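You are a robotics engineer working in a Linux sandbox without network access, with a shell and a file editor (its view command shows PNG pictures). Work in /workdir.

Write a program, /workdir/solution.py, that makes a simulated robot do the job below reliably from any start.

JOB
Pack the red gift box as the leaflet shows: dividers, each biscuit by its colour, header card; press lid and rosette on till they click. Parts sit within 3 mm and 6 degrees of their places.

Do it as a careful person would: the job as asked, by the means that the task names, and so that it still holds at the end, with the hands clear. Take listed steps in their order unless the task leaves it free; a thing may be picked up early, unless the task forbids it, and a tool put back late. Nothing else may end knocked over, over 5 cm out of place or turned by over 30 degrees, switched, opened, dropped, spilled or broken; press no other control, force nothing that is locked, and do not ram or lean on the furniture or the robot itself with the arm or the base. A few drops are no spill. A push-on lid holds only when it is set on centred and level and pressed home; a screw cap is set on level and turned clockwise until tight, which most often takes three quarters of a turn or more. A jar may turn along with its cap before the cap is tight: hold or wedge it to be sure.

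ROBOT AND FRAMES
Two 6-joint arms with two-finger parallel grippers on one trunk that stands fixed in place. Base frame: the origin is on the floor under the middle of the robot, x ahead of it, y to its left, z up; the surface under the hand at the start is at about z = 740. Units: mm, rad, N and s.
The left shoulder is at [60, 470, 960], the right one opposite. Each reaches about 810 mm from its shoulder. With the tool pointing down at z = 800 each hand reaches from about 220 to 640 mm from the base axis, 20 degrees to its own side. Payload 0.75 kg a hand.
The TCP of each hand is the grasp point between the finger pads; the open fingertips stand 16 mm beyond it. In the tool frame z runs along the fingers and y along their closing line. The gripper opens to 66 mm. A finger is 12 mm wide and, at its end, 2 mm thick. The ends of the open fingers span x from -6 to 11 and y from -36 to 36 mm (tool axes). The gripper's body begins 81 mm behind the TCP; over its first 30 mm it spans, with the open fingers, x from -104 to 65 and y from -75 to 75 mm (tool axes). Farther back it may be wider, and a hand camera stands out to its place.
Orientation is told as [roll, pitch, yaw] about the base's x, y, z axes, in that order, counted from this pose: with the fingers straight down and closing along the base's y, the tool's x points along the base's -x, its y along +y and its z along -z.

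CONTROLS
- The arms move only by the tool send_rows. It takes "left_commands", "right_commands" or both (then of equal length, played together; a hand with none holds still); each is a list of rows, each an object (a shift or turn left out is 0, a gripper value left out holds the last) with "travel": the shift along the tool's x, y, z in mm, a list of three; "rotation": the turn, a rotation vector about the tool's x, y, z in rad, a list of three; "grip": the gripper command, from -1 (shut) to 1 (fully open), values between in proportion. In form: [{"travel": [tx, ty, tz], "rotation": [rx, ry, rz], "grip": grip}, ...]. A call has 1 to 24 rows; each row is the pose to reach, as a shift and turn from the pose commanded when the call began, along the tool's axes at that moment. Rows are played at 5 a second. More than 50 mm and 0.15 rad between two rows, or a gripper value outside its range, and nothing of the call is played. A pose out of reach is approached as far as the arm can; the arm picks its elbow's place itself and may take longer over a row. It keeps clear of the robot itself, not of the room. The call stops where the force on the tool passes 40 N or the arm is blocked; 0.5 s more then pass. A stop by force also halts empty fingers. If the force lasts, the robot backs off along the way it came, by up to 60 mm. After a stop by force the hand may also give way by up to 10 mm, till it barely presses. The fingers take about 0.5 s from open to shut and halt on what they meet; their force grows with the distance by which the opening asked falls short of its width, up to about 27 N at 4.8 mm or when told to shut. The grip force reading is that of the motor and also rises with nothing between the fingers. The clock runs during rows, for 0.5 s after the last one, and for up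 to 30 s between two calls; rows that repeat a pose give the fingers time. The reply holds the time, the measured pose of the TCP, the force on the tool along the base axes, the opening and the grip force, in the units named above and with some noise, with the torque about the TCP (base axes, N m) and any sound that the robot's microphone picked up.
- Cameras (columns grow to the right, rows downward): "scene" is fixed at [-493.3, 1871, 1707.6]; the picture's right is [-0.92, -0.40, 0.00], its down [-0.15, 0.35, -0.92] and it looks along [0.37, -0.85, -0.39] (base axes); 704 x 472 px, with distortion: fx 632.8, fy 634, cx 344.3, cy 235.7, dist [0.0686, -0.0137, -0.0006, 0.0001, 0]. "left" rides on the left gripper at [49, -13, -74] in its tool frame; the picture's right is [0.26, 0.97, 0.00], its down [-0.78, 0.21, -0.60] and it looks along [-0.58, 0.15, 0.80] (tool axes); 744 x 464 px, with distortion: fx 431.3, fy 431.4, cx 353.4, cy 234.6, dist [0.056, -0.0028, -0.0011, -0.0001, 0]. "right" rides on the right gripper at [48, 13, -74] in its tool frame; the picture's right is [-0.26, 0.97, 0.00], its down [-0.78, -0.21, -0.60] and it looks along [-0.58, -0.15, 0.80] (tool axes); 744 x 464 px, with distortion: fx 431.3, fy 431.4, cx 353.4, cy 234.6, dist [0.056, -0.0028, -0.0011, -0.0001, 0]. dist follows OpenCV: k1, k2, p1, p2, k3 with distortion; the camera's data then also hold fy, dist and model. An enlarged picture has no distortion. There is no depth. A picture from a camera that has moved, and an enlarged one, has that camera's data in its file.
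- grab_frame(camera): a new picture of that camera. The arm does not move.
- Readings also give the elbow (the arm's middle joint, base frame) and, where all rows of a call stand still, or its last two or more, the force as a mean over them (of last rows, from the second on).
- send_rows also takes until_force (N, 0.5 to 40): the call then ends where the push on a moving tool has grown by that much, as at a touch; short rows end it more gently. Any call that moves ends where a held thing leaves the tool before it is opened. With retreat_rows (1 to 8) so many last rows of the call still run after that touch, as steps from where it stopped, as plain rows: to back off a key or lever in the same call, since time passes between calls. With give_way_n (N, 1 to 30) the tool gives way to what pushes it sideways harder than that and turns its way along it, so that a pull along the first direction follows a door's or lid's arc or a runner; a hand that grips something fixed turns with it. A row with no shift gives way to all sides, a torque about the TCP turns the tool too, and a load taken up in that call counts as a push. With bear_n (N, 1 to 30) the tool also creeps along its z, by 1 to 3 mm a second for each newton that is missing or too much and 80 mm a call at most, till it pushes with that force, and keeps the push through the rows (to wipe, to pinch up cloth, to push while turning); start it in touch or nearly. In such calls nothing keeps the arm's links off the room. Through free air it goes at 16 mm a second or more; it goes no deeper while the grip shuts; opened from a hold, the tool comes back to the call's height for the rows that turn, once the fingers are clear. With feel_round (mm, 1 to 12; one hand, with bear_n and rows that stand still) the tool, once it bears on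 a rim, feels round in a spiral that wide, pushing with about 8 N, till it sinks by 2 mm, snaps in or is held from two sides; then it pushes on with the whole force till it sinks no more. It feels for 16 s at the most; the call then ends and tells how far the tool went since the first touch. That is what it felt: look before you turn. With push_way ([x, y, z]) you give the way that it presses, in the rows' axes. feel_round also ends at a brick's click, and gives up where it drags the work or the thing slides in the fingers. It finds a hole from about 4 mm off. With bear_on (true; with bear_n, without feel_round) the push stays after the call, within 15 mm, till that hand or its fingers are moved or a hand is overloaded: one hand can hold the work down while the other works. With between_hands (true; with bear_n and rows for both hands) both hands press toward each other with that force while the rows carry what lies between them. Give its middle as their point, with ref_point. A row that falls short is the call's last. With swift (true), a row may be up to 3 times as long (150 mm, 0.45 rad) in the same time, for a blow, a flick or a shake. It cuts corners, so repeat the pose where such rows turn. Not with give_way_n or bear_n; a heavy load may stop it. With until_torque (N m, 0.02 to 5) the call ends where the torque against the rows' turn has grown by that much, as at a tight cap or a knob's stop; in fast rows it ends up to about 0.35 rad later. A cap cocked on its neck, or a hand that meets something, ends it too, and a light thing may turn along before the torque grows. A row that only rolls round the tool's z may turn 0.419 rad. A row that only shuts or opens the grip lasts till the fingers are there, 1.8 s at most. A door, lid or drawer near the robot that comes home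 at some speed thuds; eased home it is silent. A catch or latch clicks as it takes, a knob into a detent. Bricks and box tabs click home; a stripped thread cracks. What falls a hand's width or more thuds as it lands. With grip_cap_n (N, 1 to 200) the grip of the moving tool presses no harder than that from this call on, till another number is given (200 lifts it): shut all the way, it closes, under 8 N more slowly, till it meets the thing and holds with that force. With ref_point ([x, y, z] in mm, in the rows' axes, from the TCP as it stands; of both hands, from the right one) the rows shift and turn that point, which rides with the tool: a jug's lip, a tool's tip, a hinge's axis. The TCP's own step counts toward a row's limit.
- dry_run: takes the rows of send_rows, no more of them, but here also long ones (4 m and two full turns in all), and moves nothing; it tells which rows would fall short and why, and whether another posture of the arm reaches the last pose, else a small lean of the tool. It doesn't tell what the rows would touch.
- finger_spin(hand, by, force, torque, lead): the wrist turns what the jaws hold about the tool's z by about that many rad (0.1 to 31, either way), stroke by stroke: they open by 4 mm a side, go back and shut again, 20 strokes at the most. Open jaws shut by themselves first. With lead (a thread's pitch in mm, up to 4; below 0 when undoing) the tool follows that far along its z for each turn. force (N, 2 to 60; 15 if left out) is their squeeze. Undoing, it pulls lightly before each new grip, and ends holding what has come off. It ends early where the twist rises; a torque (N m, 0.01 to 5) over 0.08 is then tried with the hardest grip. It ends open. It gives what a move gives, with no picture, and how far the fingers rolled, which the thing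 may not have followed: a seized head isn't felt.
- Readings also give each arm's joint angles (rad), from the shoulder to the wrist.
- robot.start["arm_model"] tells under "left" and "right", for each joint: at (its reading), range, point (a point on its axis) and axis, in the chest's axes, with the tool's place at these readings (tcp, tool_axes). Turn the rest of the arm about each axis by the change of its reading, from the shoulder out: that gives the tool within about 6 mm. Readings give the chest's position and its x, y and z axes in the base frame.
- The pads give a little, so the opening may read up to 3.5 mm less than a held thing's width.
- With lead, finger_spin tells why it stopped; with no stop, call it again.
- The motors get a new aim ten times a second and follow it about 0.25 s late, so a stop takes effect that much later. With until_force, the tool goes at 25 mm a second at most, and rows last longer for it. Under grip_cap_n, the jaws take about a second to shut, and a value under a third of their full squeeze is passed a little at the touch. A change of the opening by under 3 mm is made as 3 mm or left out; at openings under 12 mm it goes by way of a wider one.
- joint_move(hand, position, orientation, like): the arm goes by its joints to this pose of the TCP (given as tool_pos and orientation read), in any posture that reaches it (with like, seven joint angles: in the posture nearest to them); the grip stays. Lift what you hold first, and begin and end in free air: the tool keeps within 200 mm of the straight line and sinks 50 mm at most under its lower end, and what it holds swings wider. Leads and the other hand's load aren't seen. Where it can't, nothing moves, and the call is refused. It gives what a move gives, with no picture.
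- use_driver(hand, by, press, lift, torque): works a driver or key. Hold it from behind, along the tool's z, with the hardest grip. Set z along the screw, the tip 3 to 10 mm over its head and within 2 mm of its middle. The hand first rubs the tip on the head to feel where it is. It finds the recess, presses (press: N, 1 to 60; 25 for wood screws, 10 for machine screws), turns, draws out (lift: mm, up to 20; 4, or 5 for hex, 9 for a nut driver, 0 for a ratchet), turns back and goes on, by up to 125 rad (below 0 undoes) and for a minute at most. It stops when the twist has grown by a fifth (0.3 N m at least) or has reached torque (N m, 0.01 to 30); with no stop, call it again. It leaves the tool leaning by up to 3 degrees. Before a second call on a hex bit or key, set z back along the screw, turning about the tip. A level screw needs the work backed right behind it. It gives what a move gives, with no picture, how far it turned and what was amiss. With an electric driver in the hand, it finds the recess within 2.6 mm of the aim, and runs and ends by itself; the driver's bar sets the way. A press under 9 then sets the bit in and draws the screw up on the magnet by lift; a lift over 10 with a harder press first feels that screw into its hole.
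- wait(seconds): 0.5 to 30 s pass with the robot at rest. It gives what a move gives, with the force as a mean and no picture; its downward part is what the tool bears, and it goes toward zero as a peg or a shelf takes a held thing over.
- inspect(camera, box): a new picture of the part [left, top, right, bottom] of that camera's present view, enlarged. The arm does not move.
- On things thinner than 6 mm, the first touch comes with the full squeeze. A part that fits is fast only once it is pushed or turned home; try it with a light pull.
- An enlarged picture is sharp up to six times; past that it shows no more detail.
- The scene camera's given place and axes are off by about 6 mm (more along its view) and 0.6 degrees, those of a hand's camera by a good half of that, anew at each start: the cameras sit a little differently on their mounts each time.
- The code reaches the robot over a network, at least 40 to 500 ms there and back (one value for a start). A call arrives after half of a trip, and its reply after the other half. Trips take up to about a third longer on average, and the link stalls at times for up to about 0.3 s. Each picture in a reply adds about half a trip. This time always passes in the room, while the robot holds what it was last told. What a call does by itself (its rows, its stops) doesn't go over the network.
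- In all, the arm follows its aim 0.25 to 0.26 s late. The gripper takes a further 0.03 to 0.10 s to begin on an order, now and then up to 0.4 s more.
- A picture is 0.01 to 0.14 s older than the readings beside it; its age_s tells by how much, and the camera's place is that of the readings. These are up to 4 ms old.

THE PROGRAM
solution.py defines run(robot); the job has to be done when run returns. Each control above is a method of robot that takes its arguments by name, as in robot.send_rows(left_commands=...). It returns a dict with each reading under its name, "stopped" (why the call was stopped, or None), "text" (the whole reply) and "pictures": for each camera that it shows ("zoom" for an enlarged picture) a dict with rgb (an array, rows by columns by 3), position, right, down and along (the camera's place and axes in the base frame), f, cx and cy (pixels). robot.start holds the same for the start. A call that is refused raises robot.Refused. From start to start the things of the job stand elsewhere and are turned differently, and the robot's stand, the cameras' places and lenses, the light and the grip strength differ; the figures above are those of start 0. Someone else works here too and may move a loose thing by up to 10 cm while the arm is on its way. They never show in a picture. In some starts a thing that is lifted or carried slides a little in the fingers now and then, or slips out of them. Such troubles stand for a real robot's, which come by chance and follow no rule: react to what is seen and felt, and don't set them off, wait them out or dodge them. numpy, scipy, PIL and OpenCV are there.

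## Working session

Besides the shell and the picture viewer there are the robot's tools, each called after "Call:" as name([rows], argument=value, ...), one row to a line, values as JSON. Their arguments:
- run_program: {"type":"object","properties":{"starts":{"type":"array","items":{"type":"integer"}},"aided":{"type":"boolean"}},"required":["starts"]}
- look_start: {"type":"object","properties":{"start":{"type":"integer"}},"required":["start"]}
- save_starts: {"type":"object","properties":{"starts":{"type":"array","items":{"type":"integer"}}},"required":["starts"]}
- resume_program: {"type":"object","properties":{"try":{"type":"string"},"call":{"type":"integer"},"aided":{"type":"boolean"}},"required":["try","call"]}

Start 0 reads:
t: 0.0
left_tool_pos: [407.5, 288.1, 1007.1]
left_orientation: [0.005, 0.01, 0.0]
left_ft_force: [-0.6, -0.2, -0.3]
left_ft_torque: [-0.03, -0.03, -0.01]
left_finger_gap: 66.0
left_finger_force: 0.1
left_joint angles: [0.482, 0.129, 0.0, 1.585, 0.002, 1.44, 0.48]
left_elbow: [145.8, 425.1, 1250.0]
right_tool_pos: [329.3, -130.3, 1024.9]
right_orientation: [-0.011, 0.007, 0.002]
right_ft_force: [0.2, -0.7, 0.2]
right_ft_torque: [-0.03, 0.01, 0.02]
right_finger_gap: 66.0
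right_finger_force: 0.0
right_joint angles: [0.901, 0.265, 0.0, 1.337, 0.0, 1.552, 0.899]
right_elbow: [145.1, -363.0, 1233.6]
chest position: [-0.0, -0.0, 959.9]
chest axes: [[1.0, 0.0004, 0.0], [-0.0004, 1.0, 0.0], [0.0, 0.0, 1.0]]
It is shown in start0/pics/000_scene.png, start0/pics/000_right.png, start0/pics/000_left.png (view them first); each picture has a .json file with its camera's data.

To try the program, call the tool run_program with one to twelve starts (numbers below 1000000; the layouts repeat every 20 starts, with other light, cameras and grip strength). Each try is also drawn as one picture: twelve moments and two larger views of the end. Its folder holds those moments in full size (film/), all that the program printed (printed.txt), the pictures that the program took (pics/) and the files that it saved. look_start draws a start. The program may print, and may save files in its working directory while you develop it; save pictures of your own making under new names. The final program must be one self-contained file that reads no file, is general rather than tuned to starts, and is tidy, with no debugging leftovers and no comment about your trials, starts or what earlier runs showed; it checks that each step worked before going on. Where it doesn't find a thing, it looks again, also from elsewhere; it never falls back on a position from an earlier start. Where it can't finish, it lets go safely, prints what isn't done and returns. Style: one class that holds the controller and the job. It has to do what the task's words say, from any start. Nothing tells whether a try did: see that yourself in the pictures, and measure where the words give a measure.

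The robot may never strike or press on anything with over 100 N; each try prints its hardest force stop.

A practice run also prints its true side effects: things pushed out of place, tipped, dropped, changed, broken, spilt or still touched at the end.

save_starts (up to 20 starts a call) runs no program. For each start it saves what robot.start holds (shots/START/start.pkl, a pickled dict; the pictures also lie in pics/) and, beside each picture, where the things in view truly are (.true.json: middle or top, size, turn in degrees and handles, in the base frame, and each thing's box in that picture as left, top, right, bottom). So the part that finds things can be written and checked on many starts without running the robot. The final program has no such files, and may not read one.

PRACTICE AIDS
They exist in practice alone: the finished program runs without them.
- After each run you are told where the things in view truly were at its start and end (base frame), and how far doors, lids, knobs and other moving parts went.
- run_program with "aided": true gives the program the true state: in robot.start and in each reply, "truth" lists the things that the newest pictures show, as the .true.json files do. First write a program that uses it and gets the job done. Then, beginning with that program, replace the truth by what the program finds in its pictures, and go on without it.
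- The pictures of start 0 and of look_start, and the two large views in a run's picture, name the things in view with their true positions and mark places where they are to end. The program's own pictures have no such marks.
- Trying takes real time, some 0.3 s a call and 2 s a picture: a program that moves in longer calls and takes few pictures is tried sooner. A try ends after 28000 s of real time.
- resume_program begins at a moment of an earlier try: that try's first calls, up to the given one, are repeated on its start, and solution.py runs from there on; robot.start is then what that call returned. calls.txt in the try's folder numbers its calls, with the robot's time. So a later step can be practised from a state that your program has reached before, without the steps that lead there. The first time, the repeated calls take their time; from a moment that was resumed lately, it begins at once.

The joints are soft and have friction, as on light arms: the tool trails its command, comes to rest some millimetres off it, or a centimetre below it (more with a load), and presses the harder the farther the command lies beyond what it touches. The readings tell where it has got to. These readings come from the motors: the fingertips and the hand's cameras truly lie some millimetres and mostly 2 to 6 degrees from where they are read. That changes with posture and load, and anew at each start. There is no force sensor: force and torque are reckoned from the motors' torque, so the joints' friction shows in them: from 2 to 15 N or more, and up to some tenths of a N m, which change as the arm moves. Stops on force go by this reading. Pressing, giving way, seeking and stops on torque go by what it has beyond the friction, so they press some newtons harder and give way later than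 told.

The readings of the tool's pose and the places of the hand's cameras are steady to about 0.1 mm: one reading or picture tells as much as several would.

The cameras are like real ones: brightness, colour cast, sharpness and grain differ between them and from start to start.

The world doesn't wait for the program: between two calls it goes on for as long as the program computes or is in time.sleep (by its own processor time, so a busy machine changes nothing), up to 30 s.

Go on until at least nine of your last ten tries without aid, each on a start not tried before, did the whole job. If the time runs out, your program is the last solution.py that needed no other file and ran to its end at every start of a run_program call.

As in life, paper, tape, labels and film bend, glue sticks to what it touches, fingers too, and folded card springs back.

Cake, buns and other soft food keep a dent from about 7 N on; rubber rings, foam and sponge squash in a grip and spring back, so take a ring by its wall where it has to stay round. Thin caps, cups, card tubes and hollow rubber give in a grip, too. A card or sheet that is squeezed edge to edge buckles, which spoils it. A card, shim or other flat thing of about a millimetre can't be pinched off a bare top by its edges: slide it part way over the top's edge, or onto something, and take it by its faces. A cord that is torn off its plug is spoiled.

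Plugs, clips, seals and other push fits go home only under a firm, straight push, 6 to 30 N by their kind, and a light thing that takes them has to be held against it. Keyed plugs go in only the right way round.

```bash
cd /workdir; ls -laR . | head -50; cat start0/pics/*.json; nproc; free -g; python3 -V
```

```text
.:
total 16
drwxr-xr-x  4 agent agent 4096 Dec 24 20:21 .
drwxr-xr-x 22 root  root  4096 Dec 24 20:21 ..
drwxr-xr-x  2 agent agent 4096 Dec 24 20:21 pics
drwxr-xr-x  3 agent agent 4096 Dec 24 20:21 start0

./pics:
total 8
drwxr-xr-x 2 agent agent 4096 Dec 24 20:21 .
drwxr-xr-x 4 agent agent 4096 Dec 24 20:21 ..

./start0:
total 12
drwxr-xr-x 3 agent agent 4096 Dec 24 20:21 .
drwxr-xr-x 4 agent agent 4096 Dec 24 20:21 ..
drwxr-xr-x 2 agent agent 4096 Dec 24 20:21 pics

./start0/pics:
total 1376
drwxr-xr-x 2 agent agent   4096 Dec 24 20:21 .
drwxr-xr-x 3 agent agent   4096 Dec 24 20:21 ..
-rw-r--r-- 1 agent agent    274 Jan  1  1970 000_left.json
-rw-r--r-- 1 agent agent 474153 Jan  1  1970 000_left.png
-rw-r--r-- 1 agent agent    277 Jan  1  1970 000_right.json
-rw-r--r-- 1 agent agent 472614 Jan  1  1970 000_right.png
-rw-r--r-- 1 agent agent    278 Jan  1  1970 000_scene.json
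-rw-r--r-- 1 agent agent 434923 Jan  1  1970 000_scene.png
{"position": [359.5, 275.8, 1081.7], "right": [-0.2562, 0.9666, 0.0079], "down": [0.7814, 0.2023, 0.5903], "along": [0.569, 0.1575, -0.8072], "f": 431.3, "cx": 353.4, "cy": 234.6, "fy": 431.4, "dist": [0.056, -0.0028, -0.0011, -0.0001, 0], "model": "radial", "age_s": 0.021}{"position": [281.3, -117.1, 1098.5], "right": [0.2543, 0.9671, -0.0101], "down": [0.7799, -0.1989, 0.5935], "along": [0.572, -0.1588, -0.8047], "f": 431.3, "cx": 353.4, "cy": 234.6, "fy": 431.4, "dist": [0.056, -0.0028, -0.0011, -0.0001, 0], "model": "radial", "age_s": 0.025}{"position": [-493.3, 1871.0, 1707.6], "right": [-0.9178, -0.3971, 0.0], "down": [-0.1532, 0.3541, -0.9226], "along": [0.3664, -0.8467, -0.3858], "f": 632.8, "cx": 344.3, "cy": 235.7, "fy": 634.0, "dist": [0.0686, -0.0137, -0.0006, 0.0001, 0], "model": "radial", "age_s": 0.024}2
               total        used        free      shared  buff/cache   available
Mem:               3           0           3           0           0           3
Swap:              0           0           0
Python 3.13.15
```

View /workdir/start0/pics/000_scene.png

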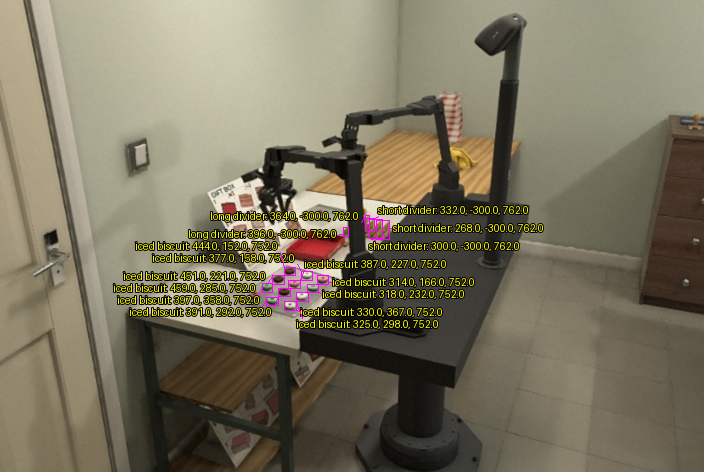

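View /workdir/start0/pics/000_right.png

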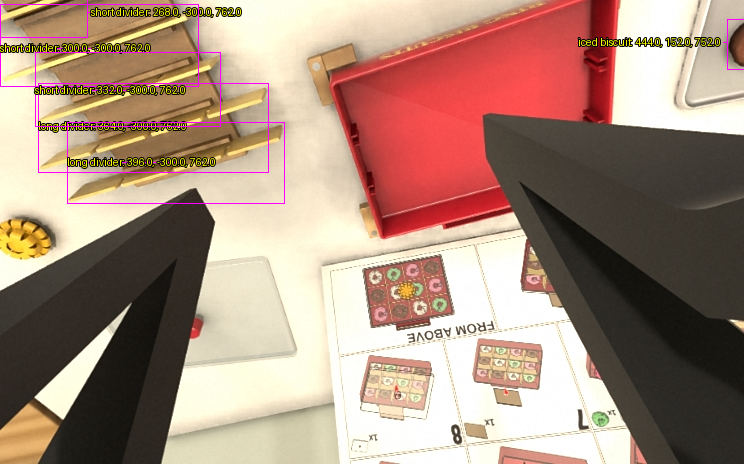

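View /workdir/start0/pics/000_left.png

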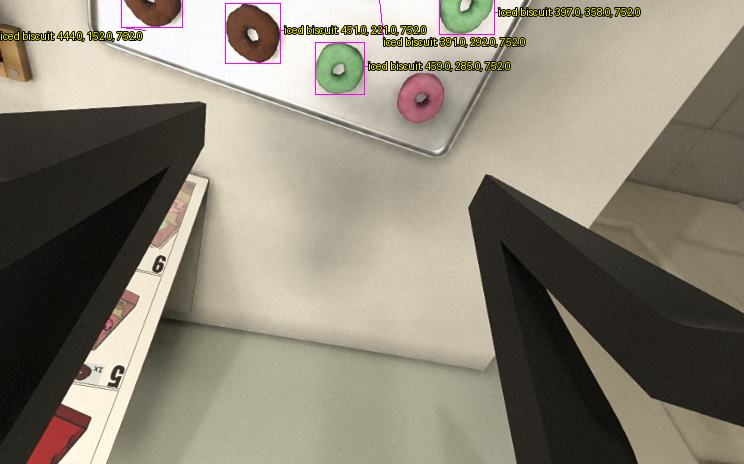

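Call:
save_starts(starts=[0,1,2,3,4,5,6,7,8,9,10,11,12,13,14,15,16,17,18,19])

```text
shots/0: start.pkl, pics/000_scene.true.json, pics/000_right.true.json, pics/000_left.true.json
shots/1: start.pkl, pics/000_scene.true.json, pics/000_right.true.json, pics/000_left.true.json
shots/2: start.pkl, pics/000_scene.true.json, pics/000_right.true.json, pics/000_left.true.json
shots/3: start.pkl, pics/000_scene.true.json, pics/000_right.true.json, pics/000_left.true.json
shots/4: start.pkl, pics/000_scene.true.json, pics/000_right.true.json, pics/000_left.true.json
shots/5: start.pkl, pics/000_scene.true.json, pics/000_right.true.json, pics/000_left.true.json
shots/6: start.pkl, pics/000_scene.true.json, pics/000_right.true.json, pics/000_left.true.json
shots/7: start.pkl, pics/000_scene.true.json, pics/000_right.true.json, pics/000_left.true.json
shots/8: start.pkl, pics/000_scene.true.json, pics/000_right.true.json, pics/000_left.true.json
shots/9: start.pkl, pics/000_scene.true.json, pics/000_right.true.json, pics/000_left.true.json
shots/10: start.pkl, pics/000_scene.true.json, pics/000_right.true.json, pics/000_left.true.json
shots/11: start.pkl, pics/000_scene.true.json, pics/000_right.true.json, pics/000_left.true.json
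shots/12: start.pkl, pics/000_scene.true.json, pics/000_right.true.json, pics/000_left.true.json
shots/13: start.pkl, pics/000_scene.true.json, pics/000_right.true.json, pics/000_left.true.json
shots/14: start.pkl, pics/000_scene.true.json, pics/000_right.true.json, pics/000_left.true.json
shots/15: start.pkl, pics/000_scene.true.json, pics/000_right.true.json, pics/000_left.true.json
shots/16: start.pkl, pics/000_scene.true.json, pics/000_right.true.json, pics/000_left.true.json
shots/17: start.pkl, pics/000_scene.true.json, pics/000_right.true.json, pics/000_left.true.json
shots/18: start.pkl, pics/000_scene.true.json, pics/000_right.true.json, pics/000_left.true.json
shots/19: start.pkl, pics/000_scene.true.json, pics/000_right.true.json, pics/000_left.true.json
```

Call:
look_start(start=1)

```text
t: 0.0
left_tool_pos: [371.2, 192.2, 1009.2]
left_orientation: [0.009, 0.009, -0.002]
left_ft_force: [-0.8, 0.3, -0.3]
left_ft_torque: [0.01, -0.04, -0.01]
left_finger_gap: 66.0
left_finger_force: 0.2
left_joint angles: [0.728, 0.213, 0.0, 1.464, 0.0, 1.478, 0.726]
left_elbow: [151.0, 389.0, 1240.9]
right_tool_pos: [314.6, -162.6, 1050.2]
right_orientation: [-0.011, 0.009, 0.002]
right_ft_force: [0.1, -0.8, -0.6]
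right_ft_torque: [0.02, -0.03, -0.01]
right_finger_gap: 66.0
right_finger_force: 0.0
right_joint angles: [0.88, 0.143, 0.0, 1.422, 0.0, 1.59, 0.878]
right_elbow: [125.1, -391.1, 1248.0]
chest position: [-0.1, 0.0, 960.2]
chest axes: [[1.0, 0.0, 0.0], [0.0, 1.0, 0.0], [0.0, 0.0, 1.0]]
pictures: runs/002_start1/pics/000_scene.png, runs/002_start1/pics/000_right.png, runs/002_start1/pics/000_left.png
```

```bash
cd /workdir; ls -R shots/0; for f in shots/0/pics/*.true.json; do echo $f; cat $f; echo; done; python3 -c "
import pickle
d=pickle.load(open('shots/0/start.pkl','rb'))
for k,v in d.items():
    if k=='pictures':
        for c,p in v.items():
            print(c,{a:(b if a!='rgb' else b.shape) for a,b in p.items()})
    else: print(k,':',v)
"; pip list 2>/dev/null
```

```text
shots/0:
pics
start.pkl

shots/0/pics:
000_left.json
000_left.png
000_left.true.json
000_right.json
000_right.png
000_right.true.json
000_scene.json
000_scene.png
000_scene.true.json
shots/0/pics/000_left.true.json
{"time_s": 0.0, "things": [{"name": "long divider", "centre": [364.0, -300.0, 762.0], "size": [190.0, 2.0, 28.0], "yaw": -90.0, "tilt": 0, "foot_top_z": [748.0, 776.0]}, {"name": "long divider", "centre": [396.0, -300.0, 762.0], "size": [190.0, 2.0, 28.0], "yaw": -90.0, "tilt": 0, "foot_top_z": [748.0, 776.0]}, {"name": "short divider", "centre": [268.0, -300.0, 762.0], "size": [141.0, 2.0, 28.0], "yaw": -90.0, "tilt": 0, "foot_top_z": [748.0, 776.0]}, {"name": "short divider", "centre": [300.0, -300.0, 762.0], "size": [141.0, 2.0, 28.0], "yaw": -90.0, "tilt": 0, "foot_top_z": [748.0, 776.0]}, {"name": "short divider", "centre": [332.0, -300.0, 762.0], "size": [141.0, 2.0, 28.0], "yaw": -90.0, "tilt": 0, "foot_top_z": [748.0, 776.0]}, {"name": "iced biscuit", "centre": [391.0, 292.0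, 752.0], "size": [37.0, 37.0, 16.0], "yaw": -143.0, "tilt": 0, "foot_top_z": [744.0, 760.0], "box": [362, -3, 379, -1]}, {"name": "iced biscuit", "centre": [314.0, 166.0, 752.0], "size": [37.0, 37.0, 16.0], "yaw": -48.0, "tilt": 0, "foot_top_z": [744.0, 760.0]}, {"name": "iced biscuit", "centre": [318.0, 232.0, 752.0], "size": [37.0, 37.0, 16.0], "yaw": -31.0, "tilt": 0, "foot_top_z": [744.0, 760.0]}, {"name": "iced biscuit", "centre": [330.0, 367.0, 752.0], "size": [37.0, 37.0, 16.0], "yaw": 30.0, "tilt": 0, "foot_top_z": [744.0, 760.0]}, {"name": "iced biscuit", "centre": [387.0, 227.0, 752.0], "size": [37.0, 37.0, 16.0], "yaw": 22.0, "tilt": 0, "foot_top_z": [744.0, 760.0]}, {"name": "iced biscuit", "centre": [397.0, 358.0, 752.0], "size": [37.0, 37.0, 16.0], "yaw": 159.0, "tilt": 0, "foot_top_z": [744.0, 760.0], "box": [439, -5, 494, 34]}, {"name": "iced biscuit", "centre": [325.0, 298.0, 752.0], "size": [37.0, 37.0, 16.0], "yaw": -50.0, "tilt": 0, "foot_top_z": [744.0, 760.0]}, {"name": "iced biscuit", "centre": [451.0, 221.0, 752.0], "size": [37.0, 37.0, 16.0], "yaw": -97.0, "tilt": 0, "foot_top_z": [744.0, 760.0], "box": [225, 3, 280, 63]}, {"name": "iced biscuit", "centre": [459.0, 285.0, 752.0], "size": [37.0, 37.0, 16.0], "yaw": 123.0, "tilt": 0, "foot_top_z": [744.0, 760.0], "box": [315, 42, 364, 94]}, {"name": "iced biscuit", "centre": [377.0, 158.0, 752.0], "size": [37.0, 37.0, 16.0], "yaw": -117.0, "tilt": 0, "foot_top_z": [744.0, 760.0]}, {"name": "iced biscuit", "centre": [444.0, 152.0, 752.0], "size": [37.0, 37.0, 16.0], "yaw": -125.0, "tilt": 0, "foot_top_z": [744.0, 760.0], "box": [121, -7, 182, 27]}]}
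shots/0/pics/000_right.true.json
{"time_s": 0.0, "things": [{"name": "long divider", "centre": [364.0, -300.0, 762.0], "size": [190.0, 2.0, 28.0], "yaw": -90.0, "tilt": 0, "foot_top_z": [748.0, 776.0], "box": [38, 83, 268, 172]}, {"name": "long divider", "centre": [396.0, -300.0, 762.0], "size": [190.0, 2.0, 28.0], "yaw": -90.0, "tilt": 0, "foot_top_z": [748.0, 776.0], "box": [67, 122, 284, 203]}, {"name": "short divider", "centre": [268.0, -300.0, 762.0], "size": [141.0, 2.0, 28.0], "yaw": -90.0, "tilt": 0, "foot_top_z": [748.0, 776.0], "box": [-39, -13, 87, 37]}, {"name": "short divider", "centre": [300.0, -300.0, 762.0], "size": [141.0, 2.0, 28.0], "yaw": -90.0, "tilt": 0, "foot_top_z": [748.0, 776.0], "box": [0, 4, 198, 86]}, {"name": "short divider", "centre": [332.0, -300.0, 762.0], "size": [141.0, 2.0, 28.0], "yaw": -90.0, "tilt": 0, "foot_top_z": [748.0, 776.0], "box": [35, 52, 220, 126]}, {"name": "iced biscuit", "centre": [391.0, 292.0, 752.0], "size": [37.0, 37.0, 16.0], "yaw": -143.0, "tilt": 0, "foot_top_z": [744.0, 760.0]}, {"name": "iced biscuit", "centre": [314.0, 166.0, 752.0], "size": [37.0, 37.0, 16.0], "yaw": -48.0, "tilt": 0, "foot_top_z": [744.0, 760.0]}, {"name": "iced biscuit", "centre": [318.0, 232.0, 752.0], "size": [37.0, 37.0, 16.0], "yaw": -31.0, "tilt": 0, "foot_top_z": [744.0, 760.0]}, {"name": "iced biscuit", "centre": [330.0, 367.0, 752.0], "size": [37.0, 37.0, 16.0], "yaw": 30.0, "tilt": 0, "foot_top_z": [744.0, 760.0]}, {"name": "iced biscuit", "centre": [387.0, 227.0, 752.0], "size": [37.0, 37.0, 16.0], "yaw": 22.0, "tilt": 0, "foot_top_z": [744.0, 760.0]}, {"name": "iced biscuit", "centre": [397.0, 358.0, 752.0], "size": [37.0, 37.0, 16.0], "yaw": 159.0, "tilt": 0, "foot_top_z": [744.0, 760.0]}, {"name": "iced biscuit", "centre": [325.0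, 298.0, 752.0], "size": [37.0, 37.0, 16.0], "yaw": -50.0, "tilt": 0, "foot_top_z": [744.0, 760.0]}, {"name": "iced biscuit", "centre": [451.0, 221.0, 752.0], "size": [37.0, 37.0, 16.0], "yaw": -97.0, "tilt": 0, "foot_top_z": [744.0, 760.0]}, {"name": "iced biscuit", "centre": [459.0, 285.0, 752.0], "size": [37.0, 37.0, 16.0], "yaw": 123.0, "tilt": 0, "foot_top_z": [744.0, 760.0]}, {"name": "iced biscuit", "centre": [377.0, 158.0, 752.0], "size": [37.0, 37.0, 16.0], "yaw": -117.0, "tilt": 0, "foot_top_z": [744.0, 760.0]}, {"name": "iced biscuit", "centre": [444.0, 152.0, 752.0], "size": [37.0, 37.0, 16.0], "yaw": -125.0, "tilt": 0, "foot_top_z": [744.0, 760.0], "box": [727, 19, 750, 69]}]}
shots/0/pics/000_scene.true.json
{"time_s": 0.0, "things": [{"name": "long divider", "centre": [364.0, -300.0, 762.0], "size": [190.0, 2.0, 28.0], "yaw": -90.0, "tilt": 0, "foot_top_z": [748.0, 776.0], "box": [365, 215, 369, 224]}, {"name": "long divider", "centre": [396.0, -300.0, 762.0], "size": [190.0, 2.0, 28.0], "yaw": -90.0, "tilt": 0, "foot_top_z": [748.0, 776.0], "box": [343, 227, 348, 236]}, {"name": "short divider", "centre": [268.0, -300.0, 762.0], "size": [141.0, 2.0, 28.0], "yaw": -90.0, "tilt": 0, "foot_top_z": [748.0, 776.0], "box": [376, 220, 389, 239]}, {"name": "short divider", "centre": [300.0, -300.0, 762.0], "size": [141.0, 2.0, 28.0], "yaw": -90.0, "tilt": 0, "foot_top_z": [748.0, 776.0], "box": [369, 219, 382, 238]}, {"name": "short divider", "centre": [332.0, -300.0, 762.0], "size": [141.0, 2.0, 28.0], "yaw": -90.0, "tilt": 0, "foot_top_z": [748.0, 776.0], "box": [365, 218, 374, 231]}, {"name": "iced biscuit", "centre": [391.0, 292.0, 752.0], "size": [37.0, 37.0, 16.0], "yaw": -143.0, "tilt": 0, "foot_top_z": [744.0, 760.0], "box": [278, 288, 290, 296]}, {"name":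 "iced biscuit", "centre": [314.0, 166.0, 752.0], "size": [37.0, 37.0, 16.0], "yaw": -48.0, "tilt": 0, "foot_top_z": [744.0, 760.0], "box": [317, 275, 328, 284]}, {"name": "iced biscuit", "centre": [318.0, 232.0, 752.0], "size": [37.0, 37.0, 16.0], "yaw": -31.0, "tilt": 0, "foot_top_z": [744.0, 760.0], "box": [307, 284, 318, 292]}, {"name": "iced biscuit", "centre": [330.0, 367.0, 752.0], "size": [37.0, 37.0, 16.0], "yaw": 30.0, "tilt": 0, "foot_top_z": [744.0, 760.0], "box": [284, 301, 296, 310]}, {"name": "iced biscuit", "centre": [387.0, 227.0, 752.0], "size": [37.0, 37.0, 16.0], "yaw": 22.0, "tilt": 0, "foot_top_z": [744.0, 760.0], "box": [288, 280, 300, 288]}, {"name": "iced biscuit", "centre": [397.0, 358.0, 752.0], "size": [37.0, 37.0, 16.0], "yaw": 159.0, "tilt": 0, "foot_top_z": [744.0, 760.0], "box": [266, 297, 278, 305]}, {"name": "iced biscuit", "centre": [325.0, 298.0, 752.0], "size": [37.0, 37.0, 16.0], "yaw": -50.0, "tilt": 0, "foot_top_z": [744.0, 760.0], "box": [296, 292, 308, 301]}, {"name": "iced biscuit", "centre": [451.0, 221.0, 752.0], "size": [37.0, 37.0, 16.0], "yaw": -97.0, "tilt": 0, "foot_top_z": [744.0, 760.0], "box": [272, 275, 284, 284]}, {"name": "iced biscuit", "centre": [459.0, 285.0, 752.0], "size": [37.0, 37.0, 16.0], "yaw": 123.0, "tilt": 0, "foot_top_z": [744.0, 760.0], "box": [262, 283, 272, 292]}, {"name": "iced biscuit", "centre": [377.0, 158.0, 752.0], "size": [37.0, 37.0, 16.0], "yaw": -117.0, "tilt": 0, "foot_top_z": [744.0, 760.0], "box": [301, 271, 312, 280]}, {"name": "iced biscuit", "centre": [444.0, 152.0, 752.0], "size": [37.0, 37.0, 16.0], "yaw": -125.0, "tilt": 0, "foot_top_z": [744.0, 760.0], "box": [284, 267, 295, 275]}]}
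stopped : None
text : t: 0.0
left_tool_pos: [407.5, 288.1, 1007.1]
left_orientation: [0.005, 0.01, 0.0]
left_ft_force: [-0.6, -0.2, -0.3]
left_ft_torque: [-0.03, -0.03, -0.01]
left_finger_gap: 66.0
left_finger_force: 0.1
left_joint angles: [0.482, 0.129, 0.0, 1.585, 0.002, 1.44, 0.48]
left_elbow: [145.8, 425.1, 1250.0]
right_tool_pos: [329.3, -130.3, 1024.9]
right_orientation: [-0.011, 0.007, 0.002]
right_ft_force: [0.2, -0.7, 0.2]
right_ft_torque: [-0.03, 0.01, 0.02]
right_finger_gap: 66.0
right_finger_force: 0.0
right_joint angles: [0.901, 0.265, 0.0, 1.337, 0.0, 1.552, 0.899]
right_elbow: [145.1, -363.0, 1233.6]
chest position: [-0.0, -0.0, 959.9]
chest axes: [[1.0, 0.0004, 0.0], [-0.0004, 1.0, 0.0], [0.0, 0.0, 1.0]]
t : 0.0
left_tool_pos : [407.5, 288.1, 1007.1]
left_orientation : [0.005, 0.01, 0.0]
left_ft_force : [-0.6, -0.2, -0.3]
left_ft_torque : [-0.03, -0.03, -0.01]
left_finger_gap : 66.0
left_finger_force : 0.1
left_joint angles : [0.482, 0.129, 0.0, 1.585, 0.002, 1.44, 0.48]
left_elbow : [145.8, 425.1, 1250.0]
right_tool_pos : [329.3, -130.3, 1024.9]
right_orientation : [-0.011, 0.007, 0.002]
right_ft_force : [0.2, -0.7, 0.2]
right_ft_torque : [-0.03, 0.01, 0.02]
right_finger_gap : 66.0
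right_finger_force : 0.0
right_joint angles : [0.901, 0.265, 0.0, 1.337, 0.0, 1.552, 0.899]
right_elbow : [145.1, -363.0, 1233.6]
chest position : [-0.0, -0.0, 959.9]
chest axes : [[1.0, 0.0004, 0.0], [-0.0004, 1.0, 0.0], [0.0, 0.0, 1.0]]
scene {'position': array([-493.3, 1871. , 1707.6]), 'right': array([-0.9178, -0.3971,  0.    ]), 'down': array([-0.1532,  0.3541, -0.9226]), 'along': array([ 0.3664, -0.8467, -0.3858]), 'f': 632.8, 'cx': 344.3, 'cy': 235.7, 'fy': 634.0, 'dist': array([ 0.0686, -0.0137, -0.0006,  0.0001,  0.    ]), 'model': 'radial', 'age_s': 0.024, 'rgb': (472, 704, 3)}
right {'position': array([ 281.3, -117.1, 1098.5]), 'right': array([ 0.2543,  0.9671, -0.0101]), 'down': array([ 0.7799, -0.1989,  0.5935]), 'along': array([ 0.572 , -0.1588, -0.8047]), 'f': 431.3, 'cx': 353.4, 'cy': 234.6, 'fy': 431.4, 'dist': array([ 0.056 , -0.0028, -0.0011, -0.0001,  0.    ]), 'model': 'radial', 'age_s': 0.025, 'rgb': (464, 744, 3)}
left {'position': array([ 359.5,  275.8, 1081.7]), 'right': array([-0.2562,  0.9666,  0.0079]), 'down': array([0.7814, 0.2023, 0.5903]), 'along': array([ 0.569 ,  0.1575, -0.8072]), 'f': 431.3, 'cx': 353.4, 'cy': 234.6, 'fy': 431.4, 'dist': array([ 0.056 , -0.0028, -0.0011, -0.0001,  0.    ]), 'model': 'radial', 'age_s': 0.021, 'rgb': (464, 744, 3)}
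arm_model : {'left': {'at': [0.48189, 0.1295, 0.00017, 1.58424, 0.00122, 1.43972, 0.48031], 'range': [[-3.05433, 3.05433], [-1.81514, 1.22173], [0.0, 0.0], [0.03491, 3.10669], [-3.05433, 3.05433], [-1.8326, 2.19911], [-3.05433, 3.05433]], 'point': [[60.0, 470.0, -48.1], [60.0, 470.0, 0.0], [60.0, 470.0, 0.0], [146.7, 424.7, 289.8], [322.1, 332.9, 261.3], [409.8, 287.1, 247.1], [408.6, 287.5, 142.3]], 'axis': [[0.0, 0.0, -1.0], [0.4634, 0.8861, 0.0], [0.0, 0.0, 0.0], [0.4634, 0.8861, 0.0], [-0.8771, 0.4587, 0.1425], [0.4633, 0.8862, -0.0011], [0.0111, -0.0045, 0.9999]], 'slides': [False, False, False, False, False, False, False], 'tcp': [407.6, 288.0, 47.3], 'tool_axes': [[-0.9999, 0.0006, 0.0103], [0.0006, 1.0, 0.0045], [-0.0103, 0.0045, -0.9999]]}, 'right': {'at': [0.90042, 0.26442, 0.0, 1.3371, -0.00017, 1.5523, 0.89902], 'range': [[-3.05433, 3.05433], [-1.81514, 1.22173], [0.0, 0.0], [0.03491, 3.10669], [-3.05433, 3.05433], [-1.8326, 2.19911], [-3.05433, 3.05433]], 'point': [[60.0, -470.0, -48.0], [60.0, -470.0, 0.0], [60.0, -470.0, 0.0], [144.4, -363.5, 274.0], [268.6, -206.9, 267.8], [330.7, -128.5, 264.7], [329.9, -129.6, 160.0]], 'axis': [[0.0, 0.0, 1.0], [-0.7836, 0.6213, 0.0], [0.0, 0.0, 0.0], [-0.7836, 0.6213, 0.0], [0.621, 0.7832, -0.0309], [-0.7836, 0.6213, -0.0002], [-0.0076, -0.0099, -0.9999]], 'slides': [False, False, False, False, False, False, False], 'tcp': [329.3, -130.5, 65.0], 'tool_axes': [[-1.0, -0.0006, 0.0068], [-0.0007, 1.0, -0.0099], [-0.0068, -0.0099, -0.9999]]}}
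```

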